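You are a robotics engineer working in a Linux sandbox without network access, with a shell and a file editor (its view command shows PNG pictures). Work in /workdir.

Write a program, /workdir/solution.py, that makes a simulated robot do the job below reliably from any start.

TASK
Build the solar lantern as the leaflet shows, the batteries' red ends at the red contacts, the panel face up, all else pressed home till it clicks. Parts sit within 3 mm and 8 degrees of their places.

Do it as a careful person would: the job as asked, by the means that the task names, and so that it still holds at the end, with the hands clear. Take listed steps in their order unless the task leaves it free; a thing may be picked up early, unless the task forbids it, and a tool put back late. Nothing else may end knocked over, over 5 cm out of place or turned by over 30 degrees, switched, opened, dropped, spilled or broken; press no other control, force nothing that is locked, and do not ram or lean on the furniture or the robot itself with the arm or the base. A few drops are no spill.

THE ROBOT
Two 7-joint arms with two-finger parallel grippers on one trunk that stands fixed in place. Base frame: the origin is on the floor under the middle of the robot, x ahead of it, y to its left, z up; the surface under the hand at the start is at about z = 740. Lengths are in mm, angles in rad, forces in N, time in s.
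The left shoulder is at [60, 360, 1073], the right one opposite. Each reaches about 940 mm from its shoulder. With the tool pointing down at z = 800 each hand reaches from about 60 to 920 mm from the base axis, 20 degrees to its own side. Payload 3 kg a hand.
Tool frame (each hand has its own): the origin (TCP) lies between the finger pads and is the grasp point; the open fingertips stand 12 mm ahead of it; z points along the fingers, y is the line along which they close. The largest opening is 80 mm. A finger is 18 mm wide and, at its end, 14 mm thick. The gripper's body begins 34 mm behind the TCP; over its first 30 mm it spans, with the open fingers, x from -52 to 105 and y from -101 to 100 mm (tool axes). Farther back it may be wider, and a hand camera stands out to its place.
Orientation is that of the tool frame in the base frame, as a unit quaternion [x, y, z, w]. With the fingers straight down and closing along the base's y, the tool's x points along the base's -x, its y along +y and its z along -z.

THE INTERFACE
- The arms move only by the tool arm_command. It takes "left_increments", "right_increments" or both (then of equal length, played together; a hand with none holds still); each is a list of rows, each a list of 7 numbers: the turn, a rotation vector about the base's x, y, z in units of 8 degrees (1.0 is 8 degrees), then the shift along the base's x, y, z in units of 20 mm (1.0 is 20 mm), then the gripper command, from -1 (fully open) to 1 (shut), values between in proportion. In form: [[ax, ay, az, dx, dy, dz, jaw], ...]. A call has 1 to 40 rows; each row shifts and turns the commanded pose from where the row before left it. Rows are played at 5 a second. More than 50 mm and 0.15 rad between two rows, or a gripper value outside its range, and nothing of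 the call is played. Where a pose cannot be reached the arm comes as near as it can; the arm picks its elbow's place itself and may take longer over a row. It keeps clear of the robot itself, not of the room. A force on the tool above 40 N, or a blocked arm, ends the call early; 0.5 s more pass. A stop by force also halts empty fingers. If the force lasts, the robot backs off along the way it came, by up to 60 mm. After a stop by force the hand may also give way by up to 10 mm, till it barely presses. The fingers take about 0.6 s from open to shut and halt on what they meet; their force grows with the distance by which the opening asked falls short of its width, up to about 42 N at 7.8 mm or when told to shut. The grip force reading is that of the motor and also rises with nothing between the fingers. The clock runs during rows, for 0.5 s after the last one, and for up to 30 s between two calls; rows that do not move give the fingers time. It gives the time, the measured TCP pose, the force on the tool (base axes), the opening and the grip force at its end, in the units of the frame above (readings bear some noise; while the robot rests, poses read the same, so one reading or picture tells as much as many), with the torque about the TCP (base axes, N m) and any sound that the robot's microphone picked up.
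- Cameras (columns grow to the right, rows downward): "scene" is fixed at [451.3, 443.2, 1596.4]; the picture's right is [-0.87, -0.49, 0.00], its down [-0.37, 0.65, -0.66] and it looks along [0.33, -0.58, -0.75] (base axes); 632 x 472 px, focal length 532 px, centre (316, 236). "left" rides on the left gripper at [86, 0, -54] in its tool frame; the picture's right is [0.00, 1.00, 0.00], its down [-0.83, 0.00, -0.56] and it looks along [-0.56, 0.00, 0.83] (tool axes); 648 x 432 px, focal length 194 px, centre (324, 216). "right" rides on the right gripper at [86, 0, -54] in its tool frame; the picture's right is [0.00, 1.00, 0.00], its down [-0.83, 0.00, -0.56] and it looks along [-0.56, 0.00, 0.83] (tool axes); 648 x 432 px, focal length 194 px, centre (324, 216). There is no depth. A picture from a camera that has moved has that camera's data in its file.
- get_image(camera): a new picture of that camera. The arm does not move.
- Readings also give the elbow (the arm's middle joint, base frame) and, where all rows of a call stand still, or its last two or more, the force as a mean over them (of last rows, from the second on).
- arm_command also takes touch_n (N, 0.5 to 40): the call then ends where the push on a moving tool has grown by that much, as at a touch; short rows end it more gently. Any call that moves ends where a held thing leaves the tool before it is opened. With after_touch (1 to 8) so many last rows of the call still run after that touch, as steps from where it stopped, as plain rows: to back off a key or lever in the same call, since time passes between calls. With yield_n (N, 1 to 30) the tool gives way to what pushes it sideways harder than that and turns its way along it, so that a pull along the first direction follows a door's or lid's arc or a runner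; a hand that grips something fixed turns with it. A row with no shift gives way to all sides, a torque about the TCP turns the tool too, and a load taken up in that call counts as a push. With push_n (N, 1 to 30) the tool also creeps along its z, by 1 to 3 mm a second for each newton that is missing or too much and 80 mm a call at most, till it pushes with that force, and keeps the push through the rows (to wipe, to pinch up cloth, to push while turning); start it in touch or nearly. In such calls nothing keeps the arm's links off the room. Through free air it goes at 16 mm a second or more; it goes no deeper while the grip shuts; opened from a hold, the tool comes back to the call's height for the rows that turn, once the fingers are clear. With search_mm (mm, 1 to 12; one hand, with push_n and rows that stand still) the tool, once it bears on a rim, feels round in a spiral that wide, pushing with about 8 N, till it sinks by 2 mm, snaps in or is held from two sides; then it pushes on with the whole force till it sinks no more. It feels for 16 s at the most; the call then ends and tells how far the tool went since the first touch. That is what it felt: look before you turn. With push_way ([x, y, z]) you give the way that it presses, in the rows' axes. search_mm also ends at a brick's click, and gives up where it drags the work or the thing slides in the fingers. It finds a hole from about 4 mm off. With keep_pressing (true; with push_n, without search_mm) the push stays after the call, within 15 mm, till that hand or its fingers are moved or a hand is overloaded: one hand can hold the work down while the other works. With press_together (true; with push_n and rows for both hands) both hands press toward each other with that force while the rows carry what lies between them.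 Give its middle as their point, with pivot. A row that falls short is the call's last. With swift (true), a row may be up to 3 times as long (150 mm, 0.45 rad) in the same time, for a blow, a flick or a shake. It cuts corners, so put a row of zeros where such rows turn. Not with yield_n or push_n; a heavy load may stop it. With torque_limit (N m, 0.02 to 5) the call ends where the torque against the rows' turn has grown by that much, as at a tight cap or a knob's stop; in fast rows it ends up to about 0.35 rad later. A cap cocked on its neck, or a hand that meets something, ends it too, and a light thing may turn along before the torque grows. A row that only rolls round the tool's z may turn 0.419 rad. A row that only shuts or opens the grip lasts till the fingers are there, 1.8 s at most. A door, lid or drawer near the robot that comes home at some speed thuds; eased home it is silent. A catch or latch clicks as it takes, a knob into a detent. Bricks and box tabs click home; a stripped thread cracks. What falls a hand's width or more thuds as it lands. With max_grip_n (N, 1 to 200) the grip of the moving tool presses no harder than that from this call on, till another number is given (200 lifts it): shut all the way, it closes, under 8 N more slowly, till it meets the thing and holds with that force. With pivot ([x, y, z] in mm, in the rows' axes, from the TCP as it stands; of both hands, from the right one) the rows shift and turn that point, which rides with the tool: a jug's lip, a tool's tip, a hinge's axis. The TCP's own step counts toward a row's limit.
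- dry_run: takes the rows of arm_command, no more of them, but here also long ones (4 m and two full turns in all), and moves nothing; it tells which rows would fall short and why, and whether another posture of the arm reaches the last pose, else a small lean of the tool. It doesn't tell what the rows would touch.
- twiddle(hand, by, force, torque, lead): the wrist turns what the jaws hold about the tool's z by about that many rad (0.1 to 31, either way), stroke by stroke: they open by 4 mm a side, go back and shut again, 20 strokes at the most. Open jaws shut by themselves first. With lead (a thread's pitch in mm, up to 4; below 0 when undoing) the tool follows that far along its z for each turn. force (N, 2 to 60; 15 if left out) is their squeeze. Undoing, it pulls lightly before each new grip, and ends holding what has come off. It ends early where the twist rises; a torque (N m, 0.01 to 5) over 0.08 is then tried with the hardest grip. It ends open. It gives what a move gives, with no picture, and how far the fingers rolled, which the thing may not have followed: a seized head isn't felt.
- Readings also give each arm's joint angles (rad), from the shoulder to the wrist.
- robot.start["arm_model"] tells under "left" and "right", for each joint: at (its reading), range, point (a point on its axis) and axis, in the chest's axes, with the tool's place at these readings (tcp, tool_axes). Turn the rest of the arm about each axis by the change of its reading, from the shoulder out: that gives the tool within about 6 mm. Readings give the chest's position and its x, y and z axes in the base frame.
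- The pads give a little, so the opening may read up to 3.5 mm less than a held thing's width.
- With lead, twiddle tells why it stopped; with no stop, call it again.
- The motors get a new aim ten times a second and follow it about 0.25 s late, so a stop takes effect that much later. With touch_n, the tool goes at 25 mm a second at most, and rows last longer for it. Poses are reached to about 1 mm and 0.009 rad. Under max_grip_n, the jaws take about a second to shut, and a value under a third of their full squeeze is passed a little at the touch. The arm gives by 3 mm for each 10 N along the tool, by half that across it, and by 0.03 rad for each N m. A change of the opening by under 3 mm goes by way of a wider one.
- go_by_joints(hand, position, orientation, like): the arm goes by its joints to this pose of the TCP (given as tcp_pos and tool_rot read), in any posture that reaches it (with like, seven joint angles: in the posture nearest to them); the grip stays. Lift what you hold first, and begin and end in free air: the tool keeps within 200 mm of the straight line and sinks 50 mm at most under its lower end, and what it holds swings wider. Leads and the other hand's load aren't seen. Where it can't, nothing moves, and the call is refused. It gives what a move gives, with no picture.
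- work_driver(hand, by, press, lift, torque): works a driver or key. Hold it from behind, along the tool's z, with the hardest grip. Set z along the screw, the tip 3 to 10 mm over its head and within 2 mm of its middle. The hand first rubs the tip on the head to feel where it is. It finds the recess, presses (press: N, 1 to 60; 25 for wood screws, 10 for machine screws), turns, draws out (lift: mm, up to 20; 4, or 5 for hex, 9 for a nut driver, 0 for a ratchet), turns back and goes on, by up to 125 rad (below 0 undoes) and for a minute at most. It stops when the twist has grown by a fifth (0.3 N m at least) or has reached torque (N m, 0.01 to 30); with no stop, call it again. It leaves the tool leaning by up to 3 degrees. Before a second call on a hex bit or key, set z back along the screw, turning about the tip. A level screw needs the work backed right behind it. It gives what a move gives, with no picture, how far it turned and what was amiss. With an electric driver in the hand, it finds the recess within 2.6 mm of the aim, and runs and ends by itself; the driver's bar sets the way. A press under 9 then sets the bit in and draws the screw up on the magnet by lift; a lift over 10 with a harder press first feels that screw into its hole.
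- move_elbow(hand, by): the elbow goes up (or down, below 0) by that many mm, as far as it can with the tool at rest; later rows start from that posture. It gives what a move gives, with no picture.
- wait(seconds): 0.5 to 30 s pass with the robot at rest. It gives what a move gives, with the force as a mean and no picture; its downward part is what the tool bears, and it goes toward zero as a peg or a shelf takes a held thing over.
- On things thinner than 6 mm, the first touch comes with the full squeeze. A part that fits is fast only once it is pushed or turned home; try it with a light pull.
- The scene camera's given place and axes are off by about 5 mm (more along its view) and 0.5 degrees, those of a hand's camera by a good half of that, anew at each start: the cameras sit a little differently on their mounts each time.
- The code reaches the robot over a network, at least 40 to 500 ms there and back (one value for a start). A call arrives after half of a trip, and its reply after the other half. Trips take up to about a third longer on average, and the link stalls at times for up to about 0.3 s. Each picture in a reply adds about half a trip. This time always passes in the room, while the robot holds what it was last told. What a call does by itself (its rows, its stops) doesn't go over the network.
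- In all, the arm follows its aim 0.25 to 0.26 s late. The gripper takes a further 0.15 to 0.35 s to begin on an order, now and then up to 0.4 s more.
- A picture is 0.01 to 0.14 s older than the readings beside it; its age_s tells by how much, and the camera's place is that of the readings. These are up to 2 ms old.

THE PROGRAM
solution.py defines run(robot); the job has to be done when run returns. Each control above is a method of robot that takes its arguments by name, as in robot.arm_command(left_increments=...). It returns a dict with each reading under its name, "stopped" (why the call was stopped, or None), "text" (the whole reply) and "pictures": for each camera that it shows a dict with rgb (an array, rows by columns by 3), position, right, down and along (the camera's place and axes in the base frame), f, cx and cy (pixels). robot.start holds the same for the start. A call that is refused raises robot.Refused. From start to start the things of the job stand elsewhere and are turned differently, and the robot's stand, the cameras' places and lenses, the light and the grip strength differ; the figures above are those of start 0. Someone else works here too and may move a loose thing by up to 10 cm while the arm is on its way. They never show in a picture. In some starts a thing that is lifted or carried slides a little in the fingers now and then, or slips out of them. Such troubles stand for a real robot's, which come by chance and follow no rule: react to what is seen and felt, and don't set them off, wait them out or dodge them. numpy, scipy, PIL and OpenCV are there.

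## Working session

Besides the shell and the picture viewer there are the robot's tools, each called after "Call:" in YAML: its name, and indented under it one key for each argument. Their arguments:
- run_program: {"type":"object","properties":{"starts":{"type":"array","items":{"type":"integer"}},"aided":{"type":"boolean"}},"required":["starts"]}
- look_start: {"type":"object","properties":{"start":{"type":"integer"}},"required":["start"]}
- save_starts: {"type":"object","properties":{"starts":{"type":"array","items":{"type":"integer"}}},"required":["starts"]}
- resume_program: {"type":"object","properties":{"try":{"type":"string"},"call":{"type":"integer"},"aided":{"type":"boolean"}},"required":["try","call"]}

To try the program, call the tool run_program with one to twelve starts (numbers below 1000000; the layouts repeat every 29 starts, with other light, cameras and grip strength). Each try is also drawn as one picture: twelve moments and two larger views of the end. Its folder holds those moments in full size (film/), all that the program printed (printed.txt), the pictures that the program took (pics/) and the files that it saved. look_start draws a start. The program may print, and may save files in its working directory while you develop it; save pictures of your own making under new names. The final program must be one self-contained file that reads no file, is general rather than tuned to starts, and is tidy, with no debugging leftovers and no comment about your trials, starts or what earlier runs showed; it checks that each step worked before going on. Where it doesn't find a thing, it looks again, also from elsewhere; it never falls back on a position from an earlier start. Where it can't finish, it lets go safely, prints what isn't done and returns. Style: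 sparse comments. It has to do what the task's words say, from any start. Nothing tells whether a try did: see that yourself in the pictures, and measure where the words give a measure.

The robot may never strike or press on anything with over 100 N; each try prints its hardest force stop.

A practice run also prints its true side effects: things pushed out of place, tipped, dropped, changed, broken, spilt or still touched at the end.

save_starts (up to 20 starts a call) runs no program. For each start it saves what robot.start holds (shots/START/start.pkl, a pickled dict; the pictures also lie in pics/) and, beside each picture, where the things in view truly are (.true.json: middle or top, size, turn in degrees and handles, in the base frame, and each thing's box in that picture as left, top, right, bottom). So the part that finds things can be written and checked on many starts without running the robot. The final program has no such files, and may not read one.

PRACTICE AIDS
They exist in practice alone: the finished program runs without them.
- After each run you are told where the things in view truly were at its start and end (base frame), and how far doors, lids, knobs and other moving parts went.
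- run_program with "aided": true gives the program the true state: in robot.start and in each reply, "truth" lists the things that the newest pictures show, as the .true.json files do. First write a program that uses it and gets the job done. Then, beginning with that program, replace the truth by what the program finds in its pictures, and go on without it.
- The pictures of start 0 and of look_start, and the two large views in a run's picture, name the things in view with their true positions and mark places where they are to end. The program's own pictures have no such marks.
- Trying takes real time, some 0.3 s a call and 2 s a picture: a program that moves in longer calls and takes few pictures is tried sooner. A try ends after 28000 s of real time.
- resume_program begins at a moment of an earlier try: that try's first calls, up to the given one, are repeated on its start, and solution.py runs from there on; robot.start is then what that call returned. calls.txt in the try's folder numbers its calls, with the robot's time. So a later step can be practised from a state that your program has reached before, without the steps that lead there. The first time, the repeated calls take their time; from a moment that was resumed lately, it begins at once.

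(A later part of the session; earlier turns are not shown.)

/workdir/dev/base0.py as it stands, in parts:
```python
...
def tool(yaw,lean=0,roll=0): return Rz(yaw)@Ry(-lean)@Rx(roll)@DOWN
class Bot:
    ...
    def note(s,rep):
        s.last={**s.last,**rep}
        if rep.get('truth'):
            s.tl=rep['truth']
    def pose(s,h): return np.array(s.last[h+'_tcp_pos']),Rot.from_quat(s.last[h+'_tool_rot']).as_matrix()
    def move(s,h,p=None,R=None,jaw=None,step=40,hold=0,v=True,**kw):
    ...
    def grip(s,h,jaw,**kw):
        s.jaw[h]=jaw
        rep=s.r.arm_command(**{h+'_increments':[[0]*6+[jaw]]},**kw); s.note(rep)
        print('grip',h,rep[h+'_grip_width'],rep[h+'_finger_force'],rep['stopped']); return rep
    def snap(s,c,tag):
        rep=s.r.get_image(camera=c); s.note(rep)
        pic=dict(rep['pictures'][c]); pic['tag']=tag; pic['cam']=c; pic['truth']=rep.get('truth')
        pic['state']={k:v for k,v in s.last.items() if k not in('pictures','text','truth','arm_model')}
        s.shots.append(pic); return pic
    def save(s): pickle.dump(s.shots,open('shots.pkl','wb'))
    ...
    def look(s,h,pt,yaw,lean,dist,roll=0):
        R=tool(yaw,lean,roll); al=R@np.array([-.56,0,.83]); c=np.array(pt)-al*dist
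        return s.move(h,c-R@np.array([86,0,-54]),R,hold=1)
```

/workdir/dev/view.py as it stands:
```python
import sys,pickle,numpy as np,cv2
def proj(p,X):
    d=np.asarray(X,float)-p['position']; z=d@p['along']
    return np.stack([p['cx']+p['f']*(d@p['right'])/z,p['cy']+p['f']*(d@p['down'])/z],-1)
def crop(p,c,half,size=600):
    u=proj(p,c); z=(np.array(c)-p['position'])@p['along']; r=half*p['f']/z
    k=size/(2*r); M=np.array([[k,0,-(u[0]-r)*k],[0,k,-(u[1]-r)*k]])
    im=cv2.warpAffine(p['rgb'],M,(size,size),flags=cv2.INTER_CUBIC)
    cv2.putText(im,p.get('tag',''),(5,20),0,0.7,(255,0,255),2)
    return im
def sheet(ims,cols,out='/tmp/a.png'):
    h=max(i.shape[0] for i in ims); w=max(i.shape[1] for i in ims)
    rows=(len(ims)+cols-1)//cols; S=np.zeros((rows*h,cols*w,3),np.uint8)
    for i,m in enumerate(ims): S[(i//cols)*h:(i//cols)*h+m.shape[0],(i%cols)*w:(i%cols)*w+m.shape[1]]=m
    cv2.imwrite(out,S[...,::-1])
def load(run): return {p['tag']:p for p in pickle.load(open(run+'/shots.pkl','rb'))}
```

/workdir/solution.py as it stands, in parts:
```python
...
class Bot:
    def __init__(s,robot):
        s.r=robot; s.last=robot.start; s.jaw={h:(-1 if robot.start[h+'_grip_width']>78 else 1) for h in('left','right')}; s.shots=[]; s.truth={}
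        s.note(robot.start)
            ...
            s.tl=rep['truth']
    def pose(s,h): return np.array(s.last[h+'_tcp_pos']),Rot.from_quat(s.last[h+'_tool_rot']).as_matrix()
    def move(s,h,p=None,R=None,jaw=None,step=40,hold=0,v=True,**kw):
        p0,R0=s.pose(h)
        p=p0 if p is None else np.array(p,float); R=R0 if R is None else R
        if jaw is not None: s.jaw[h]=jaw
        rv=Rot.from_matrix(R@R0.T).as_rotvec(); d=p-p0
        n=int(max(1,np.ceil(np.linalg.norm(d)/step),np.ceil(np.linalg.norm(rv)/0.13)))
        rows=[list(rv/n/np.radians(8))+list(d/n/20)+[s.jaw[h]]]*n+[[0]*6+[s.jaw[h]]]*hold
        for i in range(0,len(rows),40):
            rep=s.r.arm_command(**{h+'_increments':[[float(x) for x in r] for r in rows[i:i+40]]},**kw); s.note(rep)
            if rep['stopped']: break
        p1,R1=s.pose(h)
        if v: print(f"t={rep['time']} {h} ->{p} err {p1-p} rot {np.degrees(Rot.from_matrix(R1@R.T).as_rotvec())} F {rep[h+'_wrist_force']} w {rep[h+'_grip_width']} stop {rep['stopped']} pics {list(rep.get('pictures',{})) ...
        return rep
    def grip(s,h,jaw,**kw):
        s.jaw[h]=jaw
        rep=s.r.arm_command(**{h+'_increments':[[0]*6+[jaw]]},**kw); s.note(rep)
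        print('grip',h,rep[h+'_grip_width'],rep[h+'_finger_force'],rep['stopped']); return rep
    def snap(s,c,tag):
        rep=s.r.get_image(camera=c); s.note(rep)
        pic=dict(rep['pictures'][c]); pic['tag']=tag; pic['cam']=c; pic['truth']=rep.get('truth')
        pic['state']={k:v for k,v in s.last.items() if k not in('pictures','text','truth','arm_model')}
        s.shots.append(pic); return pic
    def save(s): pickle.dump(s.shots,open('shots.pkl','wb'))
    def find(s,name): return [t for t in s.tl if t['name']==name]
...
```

View /tmp/a.png

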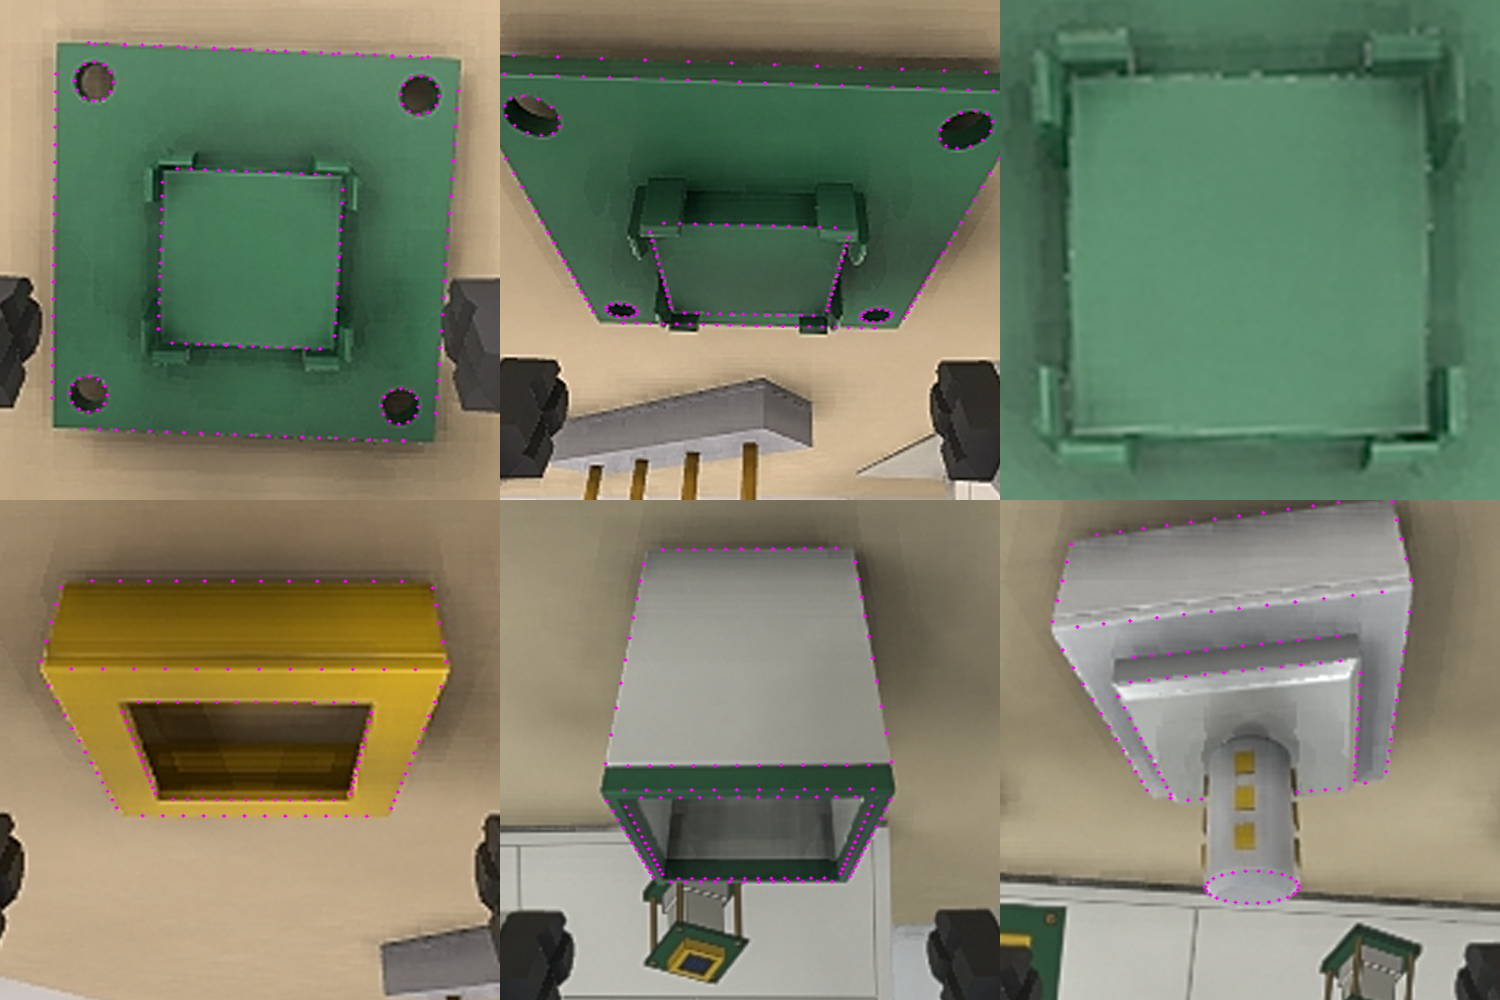

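```bash
cd /workdir; cat > /tmp/reach.py <<'E'
import json,numpy as np
SH={'L':np.array([60,360,1073.]),'R':np.array([60,-360,1073.])}
def wd(h,p,yaw,lean):
    a,l=np.radians([yaw,lean]); z=np.array([np.cos(a)*np.sin(l),np.sin(a)*np.sin(l),-np.cos(l)])
    v=np.array(p)-207*z-SH[h]; al=v@z; pe=np.sqrt(v@v-al*al)
    return np.hypot(al,pe-88)
def best(h,p,q,y1,y2,dirs,lim=705):
    for lean in range(0,61,1):
        for d in dirs:
            if wd(h,p,y1+d,lean)<lim and wd(h,q,y2+d,lean)<lim: return lean
    return 99
for i in range(29):
    T={}
    for c in ['scene','left','right']:
        for t in json.load(open(f'shots/{i}/pics/000_{c}.true.json'))['things']: T[(t['name'],tuple(t['centre']))]=t
    g=lambda n:[t for (k,_),t in sorted(T.items()) if k==n]
    f=g('lantern foot')[0]; F=f['centre'][:2]; fy=f['yaw']; out=f'{i:2d}'
    for b in g('red-ended battery'): out+=' bat '+str([best(h,b['centre'][:2]+[760],F+[775],b['yaw'],fy,[0,180]) for h in 'LR'])
    for n,z1,z2,dirs in[('lamp unit',795,811,range(0,360,10)),('opal shade',795,840,[0,90,180,270]),('lantern solar panel',762,880,[0,90,180,270])]:
        t=g(n)[0]; out+=f' {n[-5:]} '+str([best(h,t['centre'][:2]+[z1],F+[z2],t['yaw'],fy,dirs) for h in 'LR'])
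    out+=' post '+str([best('R',t['centre'][:2]+[850],t['centre'][:2]+[880],0,0,range(-40,40,10)) for t in g('corner post')])
    print(out)
E
python3 /tmp/reach.py
```

```text
 0 bat [30, 0] bat [30, 0]  unit [20, 6] shade [24, 99] panel [23, 0] post [0, 0, 5, 11]
 1 bat [99, 99] bat [99, 0]  unit [32, 99] shade [32, 99] panel [30, 0] post [0, 0, 1, 6]
 2 bat [6, 7] bat [6, 0]  unit [4, 12] shade [3, 99] panel [2, 0] post [0, 0, 0, 0]
 3 bat [0, 0] bat [0, 1]  unit [32, 11] shade [0, 99] panel [0, 0] post [0, 0, 0, 0]
 4 bat [12, 0] bat [12, 0]  unit [44, 99] shade [41, 99] panel [4, 0] post [0, 0, 0, 0]
 5 bat [99, 0] bat [99, 0]  unit [30, 99] shade [26, 99] panel [22, 0] post [0, 0, 0, 0]
 6 bat [99, 0] bat [99, 0]  unit [18, 8] shade [20, 99] panel [19, 0] post [0, 0, 0, 0]
 7 bat [99, 99] bat [99, 16]  unit [23, 28] shade [26, 99] panel [24, 2] post [0, 0, 0, 0]
 8 bat [19, 0] bat [19, 99]  unit [8, 13] shade [8, 99] panel [8, 0] post [0, 0, 4, 9]
 9 bat [0, 5] bat [0, 0]  unit [34, 21] shade [0, 99] panel [0, 0] post [0, 0, 0, 0]
10 bat [11, 15] bat [11, 4]  unit [21, 99] shade [4, 99] panel [4, 0] post [0, 0, 0, 0]
11 bat [1, 0] bat [1, 0]  unit [0, 18] shade [29, 99] panel [0, 0] post [0, 0, 0, 0]
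12 bat [14, 0] bat [14, 0]  unit [15, 99] shade [13, 99] panel [2, 0] post [0, 0, 0, 3]
13 bat [0, 0] bat [0, 0]  unit [19, 38] shade [0, 99] panel [0, 0] post [0, 0, 0, 0]
14 bat [16, 17] bat [16, 7]  unit [13, 21] shade [53, 99] panel [13, 0] post [0, 0, 0, 0]
15 bat [11, 0] bat [11, 0]  unit [5, 21] shade [5, 99] panel [5, 0] post [0, 0, 0, 3]
16 bat [21, 7] bat [21, 5]  unit [12, 22] shade [15, 99] panel [14, 3] post [4, 2, 2, 1]
17 bat [22, 0] bat [22, 0]  unit [14, 5] shade [18, 9] panel [17, 0] post [0, 0, 0, 4]
18 bat [0, 0] bat [0, 6]  unit [0, 23] shade [7, 99] panel [0, 0] post [0, 0, 0, 2]
19 bat [43, 0] bat [43, 0]  unit [17, 39] shade [21, 17] panel [20, 0] post [0, 0, 2, 5]
20 bat [46, 0] bat [46, 0]  unit [15, 18] shade [16, 99] panel [15, 0] post [0, 0, 0, 4]
21 bat [3, 0] bat [3, 0]  unit [38, 25] shade [99, 99] panel [1, 0] post [0, 0, 0, 0]
22 bat [99, 3] bat [99, 18]  unit [7, 14] shade [6, 99] panel [6, 0] post [0, 0, 0, 0]
23 bat [99, 14] bat [99, 8]  unit [9, 29] shade [7, 99] panel [6, 3] post [0, 0, 0, 0]
24 bat [14, 0] bat [14, 0]  unit [13, 26] shade [11, 99] panel [11, 0] post [0, 0, 0, 0]
25 bat [7, 0] bat [7, 0]  unit [3, 24] shade [2, 99] panel [2, 0] post [0, 0, 0, 0]
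26 bat [12, 0] bat [12, 15]  unit [3, 17] shade [4, 99] panel [2, 0] post [0, 0, 0, 0]
27 bat [47, 15] bat [47, 36]  unit [21, 0] shade [27, 99] panel [26, 0] post [0, 0, 0, 0]
28 bat [26, 0] bat [26, 0]  unit [15, 27] shade [6, 37] panel [6, 0] post [0, 0, 0, 0]
```

```bash
cd /workdir; cat > dev/ex2.py <<'E'
def run(robot):
    b=Bot(robot)
    def raw(h,rows,**kw):
        rep=robot.arm_command(**{h+'_increments':rows},**kw); b.note(rep); return rep
    b.move('left',[560,250,1000],tool(0,0))
    b.move('right',[700,-100,900],tool(20,0))
    p0,R0=b.pose('right'); c=np.zeros(3)
    for d in [(0,0,0),(.5,0,0),(.5,0,0),(.5,0,0),(-.5,0,0),(-.5,0,0),(-.5,0,0),(0,.3,0),(0,.3,0),(0,.3,0),(0,-1,0),(0,-1,0),(0,0,-10),(0,0,-10),(0,0,-10),(0,0,30),(0,0,0)]:
        c+=d; rep=raw('right',[[0,0,0]+[x/20 for x in d]+[-1]]); p,R=b.pose('right')
        print(c,p-p0-c,np.degrees(Rot.from_matrix(R@R0.T).as_rotvec()),rep['time'])
    print(robot.dry_run(right_increments=[[0,0,0,2,0,0,-1]]*5)['text'])
    for k,j in enumerate([-1,-.4,0.2,.65,1]):
        b.grip('right',j); b.snap('right',f'jaw{k}')
    # look at the right hand with the left camera
    b.move('right',[650,-120,900],tool(0,0),jaw=-1)
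    b.look('left',[650,-120,940],-90,56,330); b.snap('left','hand0')
    b.move('right',[650,-120,900],tool(90,0),jaw=-1); b.snap('left','hand1')
    b.move('right',[650,-60,920],tool(90,0),jaw=.65); b.snap('left','hand2')
    b.move('right',[650,-60,920],tool(0,0),jaw=.65); b.snap('left','hand3')
    b.snap('scene','scene')
    b.save()
E
cat dev/base0.py dev/ex2.py > solution.py
```

```text
(no output)
```

Call:
run_program:
  starts: [18]
  aided: true

```text
start 18: the program ran to its end; ended at 47 s after 40 calls; force stops 0; side effects: none; picture: runs/004_start18/film.png
truly, at the start (base frame, mm): lantern foot middle [708.0, -76.0, 756.0], turned -64.0 degrees; lantern solar panel middle [601.0, 92.0, 756.0], turned -106.0 degrees; red-ended battery middle [630.0, 192.0, 753.0], turned -16.0 degrees; red-ended battery middle [617.0, 148.0, 753.0], turned -16.0 degrees; lamp unit middle [768.0, 118.0, 774.0], turned -110.0 degrees; opal shade middle [859.0, 226.0, 776.0], turned -81.0 degrees; corner post middle [845.0, -213.0, 804.0], turned -91.0 degrees; corner post middle [844.0, -253.0, 804.0], turned -91.0 degrees; corner post middle [844.0, -293.0, 804.0], turned -91.0 degrees; corner post middle [843.0, -333.0, 804.0], turned -91.0 degrees; lantern roof middle [704.0, -282.0, 754.0], turned -115.0 degrees; panel frame middle [707.0, -428.0, 748.0], turned -114.0 degrees; parts rest middle [613.0, 134.0, 747.0], turned -106.0 degrees; post holder middle [844.0, -273.0, 752.0], turned -91.0 degrees
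truly, at the end (base frame, mm): lantern foot middle [708.0, -76.0, 756.0], turned -64.0 degrees; lantern solar panel middle [601.0, 92.0, 756.0], turned -106.0 degrees; red-ended battery middle [630.0, 192.0, 753.0], turned -16.0 degrees; red-ended battery middle [617.0, 148.0, 753.0], turned -16.0 degrees; lamp unit middle [768.0, 118.0, 774.0], turned -110.0 degrees; opal shade middle [859.0, 226.0, 776.0], turned -81.0 degrees; corner post middle [845.0, -213.0, 804.0], turned -91.0 degrees; corner post middle [844.0, -253.0, 804.0], turned -91.0 degrees; corner post middle [844.0, -293.0, 804.0], turned -91.0 degrees; corner post middle [843.0, -333.0, 804.0], turned -91.0 degrees; lantern roof middle [704.0, -282.0, 754.0], turned -115.0 degrees; panel frame middle [707.0, -428.0, 748.0], turned -114.0 degrees; parts rest middle [613.0, 134.0, 747.0], turned -106.0 degrees; post holder middle [844.0, -273.0, 752.0], turned -91.0 degrees; leaflet middle [1054.0, -53.0, 873.0], turned -73.0 degrees
t=1.7 left ->[ 560.  250. 1000.] err [ 0.7 -0.4  1.9] rot [-0.23  0.11 -0.11] F [-0.8, 0.0, 0.4] w 80.3 stop None pics []
t=5.0 right ->[ 700. -100.  900.] err [-4.2 -0.2 -0.4] rot [-0.15  0.21  0.04] F [0.0, -0.3, 0.4] w 80.1 stop None pics []
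[0. 0. 0.] [0.2 0.9 0. ] [ 0.11  0.02 -0.  ] 6.7
[0.5 0.  0. ] [ 1.8 -0.2 -0.2] [ 0.11  0.02 -0.  ] 7.7
[1. 0. 0.] [ 2.3  0.6 -0.1] [ 0.11  0.02 -0.  ] 8.8
[1.5 0.  0. ] [ 2.9  0.1 -0.1] [ 0.11  0.02 -0.  ] 9.8
[1. 0. 0.] [ 4.6 -0.2 -1. ] [ 0.11  0.02 -0.  ] 10.8
[0.5 0.  0. ] [ 4.9 -0.2 -0.9] [ 0.11  0.02 -0.  ] 11.7
[0. 0. 0.] [ 3.8  0.4 -0.1] [ 0.11  0.02 -0.  ] 12.8
[0.  0.3 0. ] [ 3.9 -0.  -0.1] [ 0.11  0.02 -0.  ] 13.7
[0.  0.6 0. ] [ 3.9 -0.3 -0.1] [ 0.11  0.02 -0.  ] 14.7
[0.  0.9 0. ] [ 3.9 -0.6 -0.1] [ 0.11  0.02 -0.  ] 15.7
[ 0.  -0.1  0. ] [ 3.4 -0.7 -0.7] [ 0.11  0.02 -0.  ] 16.7
[ 0.  -1.1  0. ] [ 4.2 -1.1 -0.2] [ 0.11  0.02 -0.  ] 17.6
[  0.   -1.1 -10. ] [ 3.9 -0.8 -0.6] [ 0.11  0.02 -0.  ] 18.7
[  0.   -1.1 -20. ] [ 4.4  0.2 -0.4] [ 0.11  0.02 -0.  ] 19.7
[  0.   -1.1 -30. ] [ 4.4  0.4 -0.3] [ 0.11  0.02 -0.  ] 20.7
[ 0.  -1.1  0. ] [ 2.7 -1.5  0.4] [ 0.13 -0.09 -0.  ] 21.9
[ 0.  -1.1  0. ] [ 2.7 -1.3  0.1] [0.11 0.02 0.11] 22.9
right hand would fall short: row 4, 5 (row 4: the arm is stretched; short by 35.0 mm and 0.0 rad; no clear posture reaches the last pose from here)
grip right 80.1 0.0 None
grip right 55.8 0.0 None
grip right 32.3 0.1 None
grip right 14.2 0.0 None
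grip right 0.1 29.8 None
t=32.7 right ->[ 650. -120.  900.] err [ 1.9  0.7 -0.6] rot [-0.11 -0.46 -0.11] F [0.8, -0.3, 0.7] w 79.9 stop None pics []
t=36.6 left ->[650.   117.55 981.06] err [-0.6   1.95 -2.86] rot [-0.1   0.    0.18] F [-0.1, 0.8, 0.1] w 80.3 stop None pics []
t=40.3 right ->[ 650. -120.  900.] err [0.1 0.2 0.1] rot [-0.08  0.24 -0.16] F [-1.0, 1.4, -0.3] w 79.9 stop None pics []
t=42.5 right ->[650. -60. 920.] err [-0.2  0.3 -0.8] rot [-0.16 -0.16  0.08] F [-0.5, -0.1, 0.5] w 13.9 stop None pics []
t=46.2 right ->[650. -60. 920.] err [0.1 0.2 0.7] rot [ 0.23  0.   -0.34] F [-0.3, -0.2, 0.1] w 13.9 stop None pics []
```

```bash
cd /workdir; cat > /tmp/v.py <<'E'
import sys; sys.path.insert(0,'dev')
from view import *
S=load('runs/004_start18')
ims=[crop(S[f'hand{k}'],S[f'hand{k}']['state']['right_tcp_pos']+np.array([0,0,40]),130,600)[::-1,::-1] for k in range(4)]
ims+=[cv2.resize(S[f'jaw{k}']['rgb'][150:400,199:449],(600,600),interpolation=cv2.INTER_CUBIC) for k in (0,3)]
sheet(ims,3)
E
python3 /tmp/v.py
```

```text
(no output)
```

View /tmp/a.png

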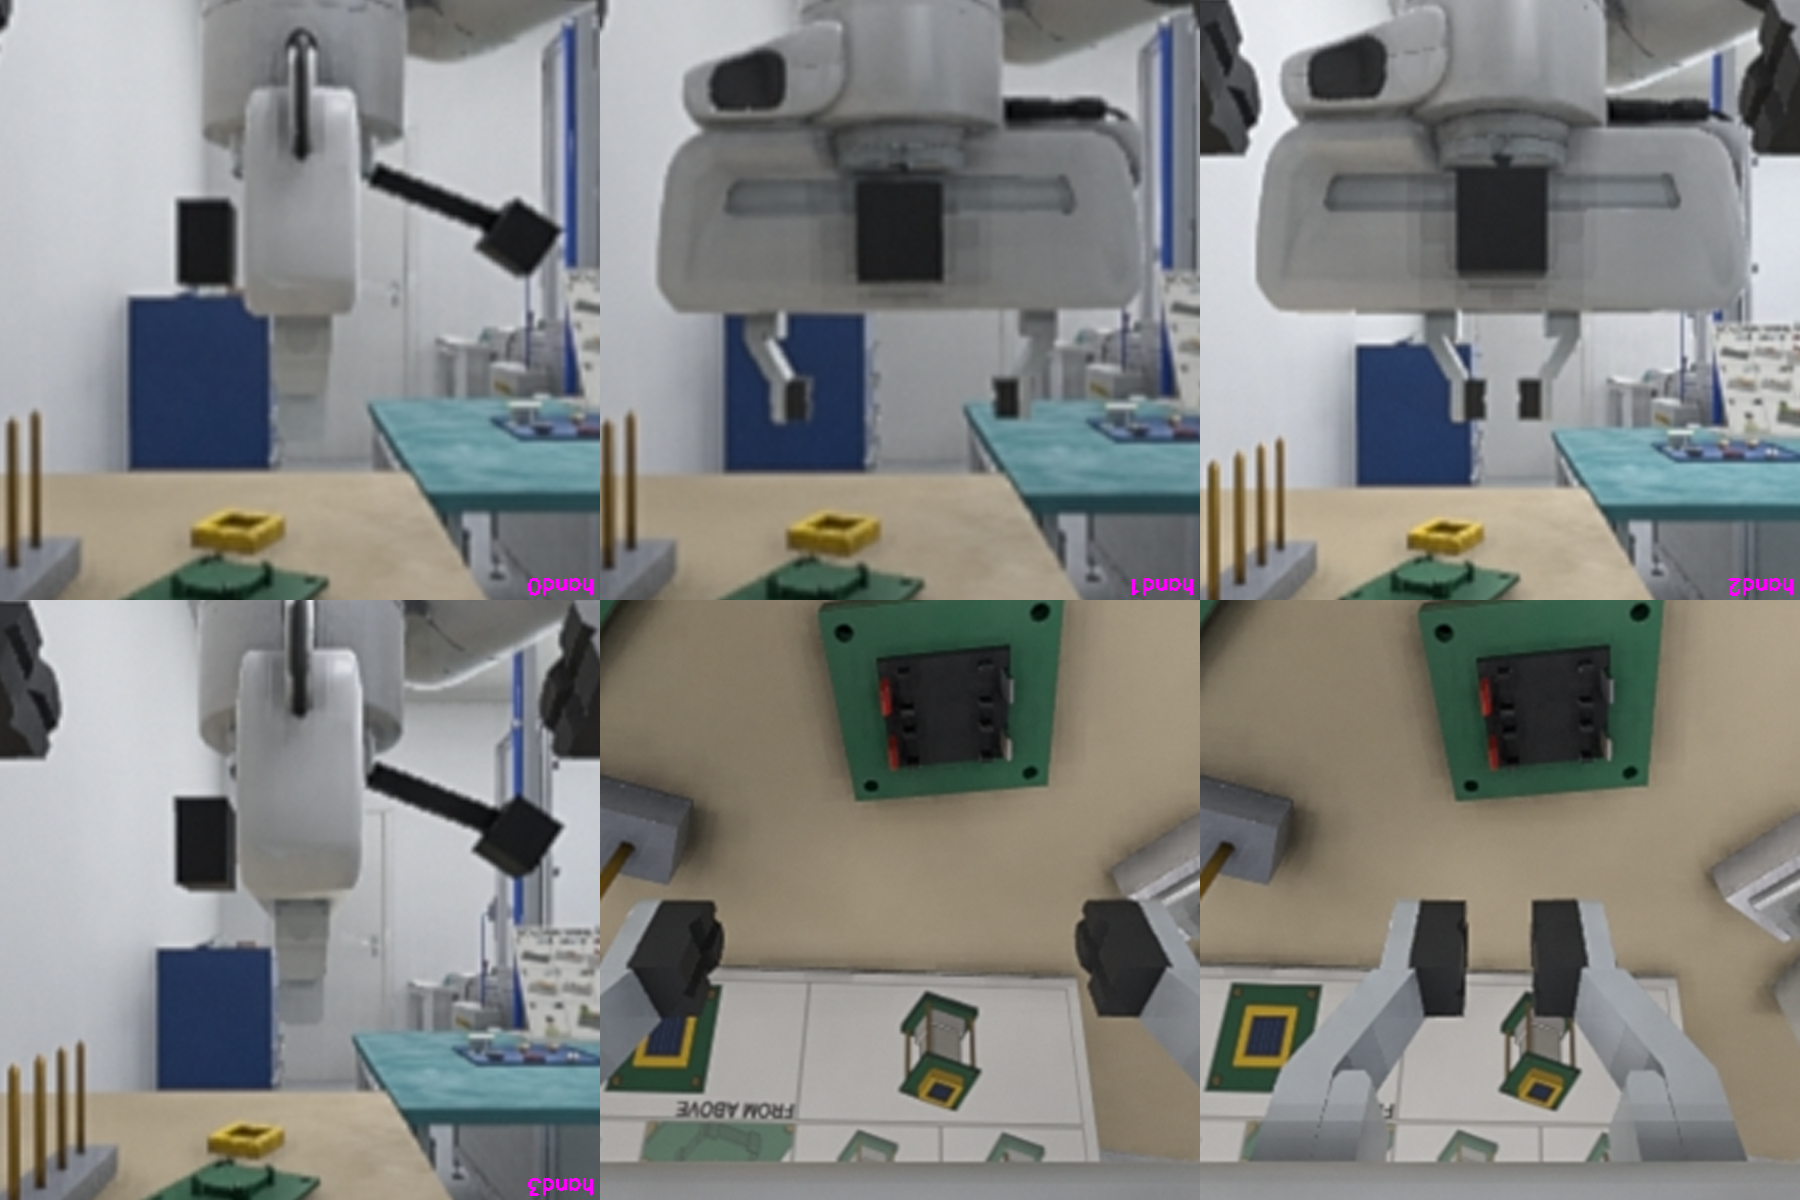

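```bash
cd /workdir; cat > dev/base1.py <<'E'
import numpy as np, pickle, cv2
from scipy.spatial.transform import Rotation as Rot
np.set_printoptions(suppress=True,precision=1,linewidth=200)
def Rz(a): return Rot.from_euler('z',a,degrees=True).as_matrix()
def Ry(a): return Rot.from_euler('y',a,degrees=True).as_matrix()
DOWN=np.diag([-1.,1,-1])
def tool(yaw,lean=0): return Rz(yaw)@Ry(-lean)@DOWN
def jw(w): return 1-w/40
STD=('time','left_','right_','chest','right joints','left joints')
class Bot:
    def __init__(s,robot):
        s.r=robot; s.last={}; s.note(robot.start); s.shots=[]
        s.jaw={h:(jw(min(80,robot.start[h+'_grip_width'])) if robot.start[h+'_finger_force']<3 else 1) for h in('left','right')}
        s.cmd={h:s.pose(h) for h in s.jaw}
    def note(s,rep):
        s.last={**s.last,**rep}
        if rep.get('truth'): s.tl=rep['truth']
    def pose(s,h): return np.array(s.last[h+'_tcp_pos']),Rot.from_quat(s.last[h+'_tool_rot']).as_matrix()
    def say(s,h,tag,rep):
        p1,R1=s.pose(h); p,R=s.cmd[h]
        extra=[l for l in rep['text'].split('\n') if not l.startswith(STD) or 'mean' in l and h in l]
        print(f"{tag} t={rep['time']} {h[0]} at {p1} err {p1-p} rot {np.degrees(Rot.from_matrix(R1@R.T).as_rotvec())} F {rep[h+'_wrist_force']} T {rep[h+'_wrist_torque']} w {rep[h+'_grip_width']} {extra}")
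    def move(s,h,p=None,R=None,w=None,step=40,hold=0,tag=None,**kw):
        p0,R0=s.cmd[h]
        p=p0 if p is None else np.array(p,float); R=R0 if R is None else R
        if w is not None: s.jaw[h]=jw(w)
        rv=Rot.from_matrix(R@R0.T).as_rotvec(); d=p-p0
        n=int(max(1,np.ceil(np.linalg.norm(d)/step),np.ceil(np.linalg.norm(rv)/0.13)))
        rows=[list(rv/n/np.radians(8))+list(d/n/20)+[s.jaw[h]]]*n+[[0]*6+[s.jaw[h]]]*hold
        for i in range(0,len(rows),40):
            rep=s.r.arm_command(**{h+'_increments':[[float(x) for x in r] for r in rows[i:i+40]]},**kw); s.note(rep)
            if rep['stopped']: break
        s.cmd[h]=(p,R)
        if tag or rep['stopped']: s.say(h,tag,rep)
        if rep['stopped'] or 'push_n' in kw: s.cmd[h]=(s.pose(h)[0],R)
        return rep
    def up(s,h,dz,**kw): return s.move(h,s.cmd[h][0]+[0,0,dz],**kw)
    def snap(s,c,tag):
        rep=s.r.get_image(camera=c); s.note(rep)
        pic=dict(rep['pictures'][c]); pic['tag']=tag; pic['cam']=c; pic['truth']=rep.get('truth')
        pic['state']={k:v for k,v in s.last.items() if k not in('pictures','text','truth','arm_model')}
        s.shots.append(pic); return pic
    def save(s): pickle.dump(s.shots,open('shots.pkl','wb'))
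    def find(s,name): return [t for t in s.tl if t['name']==name]
    def tell(s,*names):
        for n in names: print('   ',[(t['name'],t['centre'],t['yaw'],t['tilt'],t['foot_top_z']) for t in s.find(n)])
E
cat > dev/ex3.py <<'E'
def run(robot):
    b=Bot(robot)
    try: go(b)
    finally: b.save()
def go(b):
    F=np.array([708,-76,0.]); fy=-64
    at=lambda x,y,z:F+Rz(fy)@[x,y,z]
    L,R='left','right'
    b.move(R,[550,-380,1000],tool(0))
    for k,(B,s) in enumerate([([630,192],1),([617,148],-1)]):
        b.move(L,B+[830],tool(-16),w=32); b.move(L,B+[760.5],step=15,hold=1,tag='at')
        b.move(L,w=0,max_grip_n=25,tag='grip'); b.up(L,70,step=15,tag='lift'); b.snap(L,f'bat{k}held')
        b.move(L,at(0,16*s,830),tool(fy)); b.move(L,at(0,16*s,790),step=10,hold=1,tag='over'); b.snap(L,f'bat{k}over')
        b.move(L,at(0,16*s,768),step=2,touch_n=4,tag='touch'); b.move(L,hold=3,tag='still')
        b.move(L,w=19,tag='open'); b.up(L,40,step=10,tag='up'); b.snap(L,f'bat{k}in'); b.tell('red-ended battery','lantern foot')
        b.up(L,50)
    b.move(L,[768,118,870],tool(-20),w=80); b.move(L,[768,118,762],step=15,hold=1,tag='at')
    b.move(L,w=0,max_grip_n=200,tag='grip'); b.up(L,60,step=15,hold=3,tag='lift'); b.snap(L,'lampheld')
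    b.move(L,at(0,0,830),tool(fy)); b.move(L,at(0,0,800),step=10,hold=1,tag='over'); b.snap(L,'lampover')
    b.move(L,at(0,0,770),step=2,touch_n=4,tag='touch')
    for i in range(8): b.up(L,-1,hold=2,tag='press')
    b.snap(L,'lampin'); b.tell('lamp unit','lantern foot')
E
cat dev/base1.py dev/ex3.py > solution.py
```

```text
(no output)
```

Call:
run_program:
  starts: [18]
  aided: true

```text
start 18: the program ran to its end; ended at 73 s after 47 calls; force stops 0; side effects: sl lamp is still touched; picture: runs/005_start18/film.png
truly, at the start (base frame, mm): lantern foot middle [708.0, -76.0, 756.0], turned -64.0 degrees; lantern solar panel middle [601.0, 92.0, 756.0], turned -106.0 degrees; red-ended battery middle [630.0, 192.0, 753.0], turned -16.0 degrees; red-ended battery middle [617.0, 148.0, 753.0], turned -16.0 degrees; lamp unit middle [768.0, 118.0, 774.0], turned -110.0 degrees; opal shade middle [859.0, 226.0, 776.0], turned -81.0 degrees; corner post middle [845.0, -213.0, 804.0], turned -91.0 degrees; corner post middle [844.0, -253.0, 804.0], turned -91.0 degrees; corner post middle [844.0, -293.0, 804.0], turned -91.0 degrees; corner post middle [843.0, -333.0, 804.0], turned -91.0 degrees; lantern roof middle [704.0, -282.0, 754.0], turned -115.0 degrees; panel frame middle [707.0, -428.0, 748.0], turned -114.0 degrees; parts rest middle [613.0, 134.0, 747.0], turned -106.0 degrees; post holder middle [844.0, -273.0, 752.0], turned -91.0 degrees
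truly, at the end (base frame, mm): lantern foot middle [708.0, -76.0, 756.0], turned -65.0 degrees; lantern solar panel middle [601.0, 92.0, 756.0], turned -106.0 degrees; lamp unit middle [708.0, -76.0, 790.0], turned -154.0 degrees; opal shade middle [859.0, 226.0, 776.0], turned -81.0 degrees; corner post middle [845.0, -213.0, 804.0], turned -91.0 degrees; corner post middle [844.0, -253.0, 804.0], turned -91.0 degrees; corner post middle [844.0, -293.0, 804.0], turned -91.0 degrees; corner post middle [843.0, -333.0, 804.0], turned -91.0 degrees; lantern roof middle [704.0, -282.0, 754.0], turned -115.0 degrees; panel frame middle [707.0, -428.0, 748.0], turned -114.0 degrees; parts rest middle [613.0, 134.0, 747.0], turned -106.0 degrees; post holder middle [844.0, -273.0, 752.0], turned -91.0 degrees; leaflet middle [1054.0, -53.0, 873.0], turned -73.0 degrees
2.0, 772.0], -64.0, 3, [765.0, 780.0])]
    [('lantern foot', [708.0, -75.0, 756.0], -64.0, 0, [740.0, 773.0])]
at t=50.0 l at [770.3 115.4 773.6] err [ 2.3 -2.6 11.6] rot [-0.1 -0.8 -0. ] F [-1.4, 0.9, 19.4] T [0.0, -0.01, -0.01] w 80.1 []
grip t=52.0 l at [771.3 117.2 773.8] err [ 3.3 -0.8 11.8] rot [ 0.2 -0.8  0.1] F [-3.0, 3.6, 18.7] T [0.19, -0.04, -0.01] w 65.1 ['left_mean force: [-2.13, 3.45, 19.2]']
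lift t=54.2 l at [766.8 118.2 821.2] err [-1.2  0.2 -0.8] rot [-0.  -0.1  0.1] F [0.4, 1.3, -0.8] T [-0.05, 0.0, 0.01] w 65.1 ['left_mean force: [-0.14, 0.07, -0.13]']
over t=58.4 l at [708.9 -74.4 798.2] err [ 0.9  1.6 -1.8] rot [-0.2 -0.1  0.2] F [0.1, -0.2, -0.9] T [0.0, -0.05, -0.01] w 65.1 []
touch t=61.0 l at [708.  -76.1 790. ] err [ 0.  -0.1 20. ] rot [-0.3 -0.5  0.2] F [-2.4, 1.7, 0.5] T [-0.06, -0.24, -0.01] w 65.1 ['heard: snap', "stopped in row 7 (left hand): the force on the tool changed by as much as was asked; the commanded pose now lies on the row's line, as far along as the tool got"]
press t=62.4 l at [708. -76. 790.] err [0.  0.1 1. ] rot [-0.3 -0.5  0.1] F [1.1, 0.2, 2.5] T [-0.13, -0.21, 0.2] w 65.1 ['left_mean force: [0.91, 0.19, 1.56]']
press t=63.9 l at [708.1 -76.  790. ] err [0.1 0.1 2. ] rot [-0.1 -0.4  0.1] F [-0.9, 2.2, 5.7] T [-0.07, -0.2, 0.19] w 65.1 ['left_mean force: [-1.25, 1.72, 5.66]']
press t=65.3 l at [708.1 -76.1 790. ] err [0.1 0.  3. ] rot [-0.2 -0.3  0.1] F [-2.4, 4.1, 7.2] T [0.02, -0.13, 0.18] w 65.1 ['left_mean force: [-1.96, 3.88, 7.58]']
press t=66.7 l at [708.1 -76.1 790. ] err [0.1 0.  4. ] rot [-0.2 -0.3  0.1] F [-2.0, 2.6, 8.8] T [0.01, -0.15, 0.2] w 65.1 ['left_mean force: [-2.19, 2.66, 9.0]']
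press t=68.1 l at [708.2 -76.2 790. ] err [ 0.2 -0.1  5. ] rot [-0.  -0.3  0.1] F [-2.3, 5.0, 10.3] T [0.02, -0.06, 0.11] w 65.1 ['left_mean force: [-2.93, 4.88, 11.0]']
press t=69.5 l at [708.1 -76.2 790. ] err [ 0.1 -0.1  6. ] rot [-0.2 -0.3 -0. ] F [-0.5, 2.0, 11.0] T [0.06, -0.02, 0.14] w 65.1 ['left_mean force: [0.16, 1.49, 11.01]']
press t=70.8 l at [708.1 -76.3 790. ] err [ 0.1 -0.2  7. ] rot [-0.2 -0.3 -0. ] F [-0.6, 4.1, 13.8] T [0.04, -0.02, 0.12] w 65.1 ['left_mean force: [-0.75, 4.07, 13.17]']
press t=72.2 l at [708.2 -76.3 790. ] err [ 0.2 -0.2  8. ] rot [-0.2 -0.3 -0. ] F [-1.5, 3.2, 14.5] T [0.09, 0.03, 0.17] w 65.1 ['left_mean force: [-1.24, 2.43, 14.95]']
    [('lamp unit', [708.0, -76.0, 790.0], -154.0, 0, [756.0, 824.0])]
    [('lantern foot', [708.0, -76.0, 756.0], -65.0, 0, [740.0, 773.0])]
```

```bash
cd /workdir; head -18 runs/005_start18/printed.txt | cut -c1-330; cat > /tmp/v.py <<'E'
import sys; sys.path.insert(0,'dev')
from view import *
S=load('runs/005_start18')
ims=[cv2.resize(S[k]['rgb'][150:370,214:434],(500,500),interpolation=cv2.INTER_CUBIC) for k in ('bat0held','bat0over','bat0in','bat1over','bat1in','lampover')]
sheet(ims,3)
E
python3 /tmp/v.py
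```

```text
at t=5.3 l at [629.5 191.8 760.9] err [-0.5 -0.2  0.4] rot [ 0.1 -0.   0. ] F [-0.5, -0.2, 0.0] T [0.03, -0.06, 0.01] w 32.4 []
grip t=7.8 l at [629.3 191.7 760.8] err [-0.7 -0.3  0.3] rot [ 0.1 -0.   0. ] F [0.1, 0.1, -0.1] T [0.0, 0.02, -0.02] w 12.9 ['left_mean force: [0.12, -0.15, -0.13]']
lift t=9.6 l at [629.9 192.7 829.6] err [-0.1  0.7 -0.9] rot [ 0.1 -0.   0. ] F [0.6, -0.6, 0.3] T [-0.01, 0.02, -0.01] w 12.9 []
over t=14.0 l at [723.2 -68.  790.4] err [0.8 1.  0.4] rot [ 0.   0.3 -0.2] F [0.4, 0.2, -0.4] T [-0.02, 0.01, 0.0] w 12.9 []
touch t=16.7 l at [722.5 -68.8 779.6] err [ 0.1  0.2 11.6] rot [-0.1  0.2 -0.1] F [-1.2, -0.7, -1.4] T [-0.05, 0.0, 0.04] w 12.9 ["stopped in row 7 (left hand): the force on the tool changed by as much as was asked; the commanded pose now lies on the row's line, as far along as the tool got"]
still t=18.3 l at [722.4 -68.9 779.8] err [-0.1 -0.1  0.2] rot [ 0.   0.3 -0.2] F [0.0, 1.2, -2.3] T [-0.01, 0.0, 0.03] w 12.9 ['left_mean force: [-0.32, -0.31, -1.76]']
open t=20.1 l at [722.6 -69.  780. ] err [ 0.1 -0.2  0.4] rot [-0.   0.2 -0.2] F [-0.8, 0.5, 0.4] T [-0.02, 0.0, 0.0] w 20.8 ['left_mean force: [-0.02, 0.09, -0.7]']
up t=21.8 l at [722.5 -68.8 819.2] err [ 0.   0.  -0.4] rot [-0.1  0.2 -0.1] F [-0.2, 0.5, 0.0] T [0.01, -0.03, 0.03] w 18.9 []
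    [('red-ended battery', [722.0, -69.0, 772.0], -64.0, 2, [765.0, 780.0]), ('red-ended battery', [617.0, 149.0, 753.0], -16.0, 1, [746.0, 760.0])]
    [('lantern foot', [708.0, -76.0, 756.0], -64.0, 0, [740.0, 773.0])]
at t=27.8 l at [617.1 148.2 759.9] err [ 0.1  0.2 -0.6] rot [-0.1  0.1  0. ] F [0.8, 0.1, 0.9] T [0.0, -0.02, 0.03] w 32.0 []
grip t=29.7 l at [617.2 148.5 760. ] err [ 0.2  0.5 -0.5] rot [0. 0. 0.] F [0.0, 0.8, -0.3] T [-0.02, 0.01, 0.0] w 12.9 ['left_mean force: [0.14, 0.09, 0.08]']
lift t=31.5 l at [615.1 149.5 830.4] err [-1.9  1.5 -0.1] rot [-0.1  0.1  0. ] F [0.8, -0.1, -0.8] T [-0.01, 0.0, 0.0] w 12.9 []
over t=35.9 l at [691.9 -83.1 790.9] err [-1.7 -0.1  0.9] rot [ 0.  -0.2 -0. ] F [0.4, -0.4, -0.3] T [0.0, 0.03, -0.03] w 12.9 []
touch t=38.9 l at [693.4 -82.4 779.1] err [-0.2  0.6 11.1] rot [-0.1 -0.1 -0. ] F [3.0, 0.5, 1.1] T [-0.05, -0.02, 0.01] w 12.8 ["stopped in row 8 (left hand): the force on the tool changed by as much as was asked; the commanded pose now lies on the row's line, as far along as the tool got"]
still t=40.5 l at [693.  -82.4 779.3] err [-0.4  0.   0.2] rot [ 0.  -0.2 -0. ] F [2.0, 1.0, 0.4] T [-0.01, -0.03, -0.01] w 12.9 ['left_mean force: [2.68, 0.67, 0.39]']
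open t=42.2 l at [691.8 -82.9 779.4] err [-1.6 -0.5  0.3] rot [ 0.  -0.2 -0. ] F [0.3, 0.1, 0.5] T [-0.05, 0.03, 0.01] w 19.1 ['left_mean force: [0.64, 0.12, 0.15]']
up t=43.8 l at [691.9 -81.8 818.7] err [-1.5  0.6 -0.4] rot [ 0.  -0.2 -0. ] F [0.2, 0.6, 0.0] T [-0.02, 0.05, -0.01] w 19.1 []
```

View /tmp/a.png

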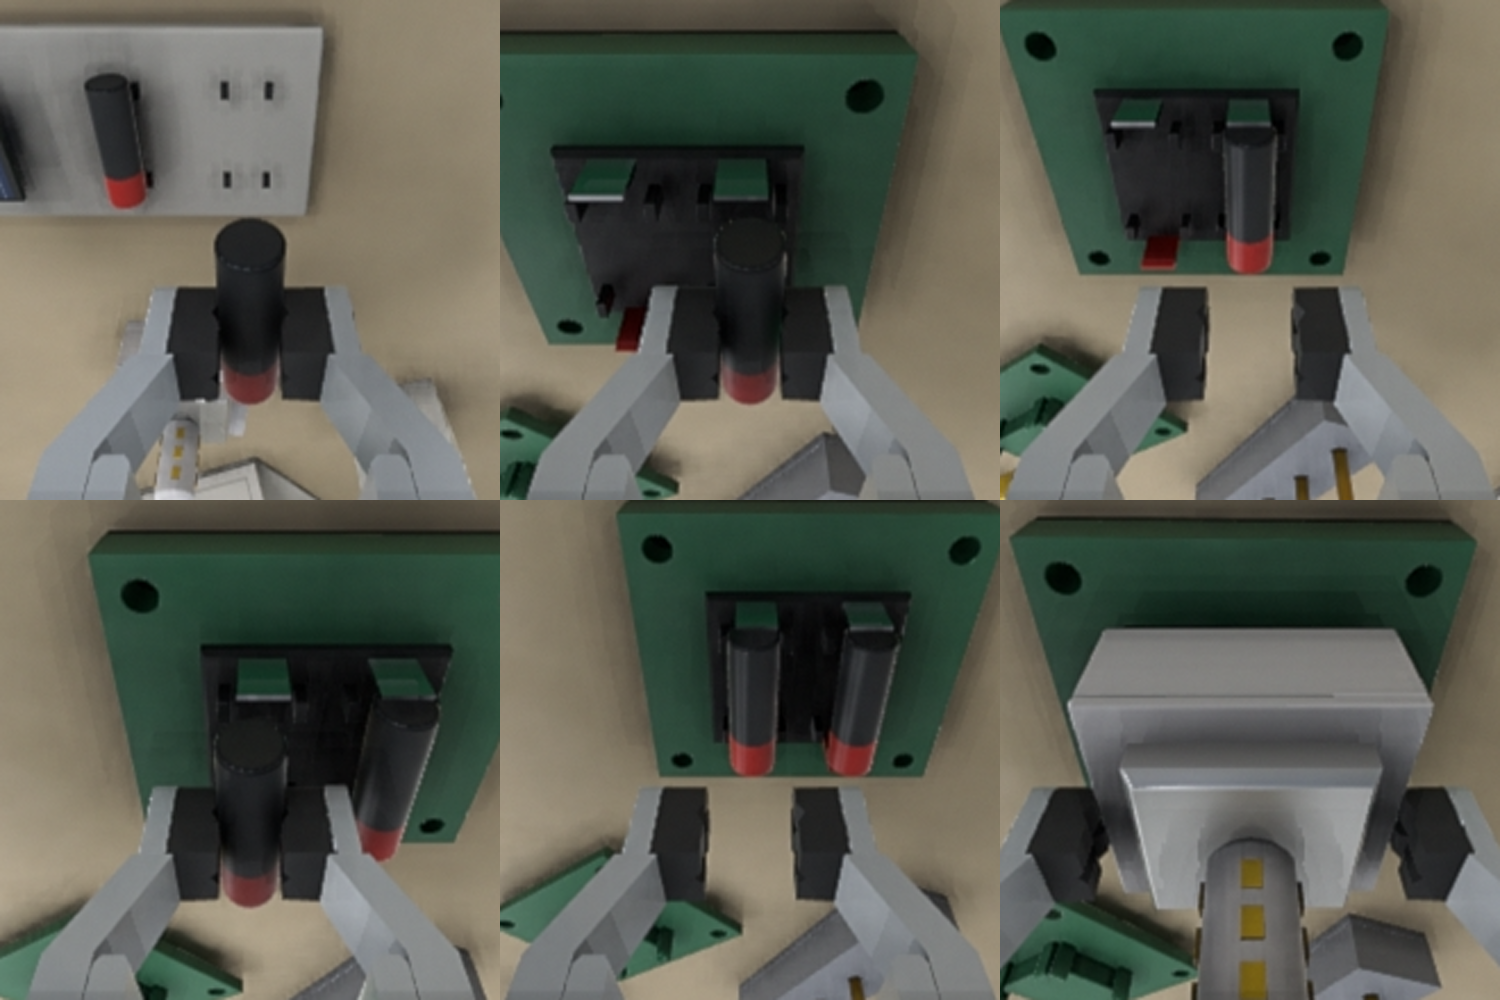

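```bash
cd /workdir; sed -n 8,14p runs/005_start18/calls.txt; cat > dev/ex3.py <<'E'
def run(robot):
    b=Bot(robot)
    try: go(b)
    finally: b.save()
def go(b):
    F=np.array([708,-76,0.]); fy=-64
    at=lambda x,y,z:F+Rz(fy)@[x,y,z]
    L,R='left','right'
    b.cmd[L]=(b.pose(L)[0],tool(fy))
    for i in range(12): b.up(L,-1,hold=2,tag='press')
    b.up(L,3,hold=2,tag='back')
    b.move(L,w=19,tag='open'); b.up(L,40,step=10,tag='up'); b.snap(L,f'batin'); b.tell('red-ended battery','lantern foot')
E
cat dev/base1.py dev/ex3.py > solution.py
```

```text
8 14.0 s arm_command
9 14.3 s get_image
10 16.7 s arm_command
11 18.3 s arm_command
12 20.1 s arm_command
13 21.8 s arm_command
14 22.1 s get_image
```

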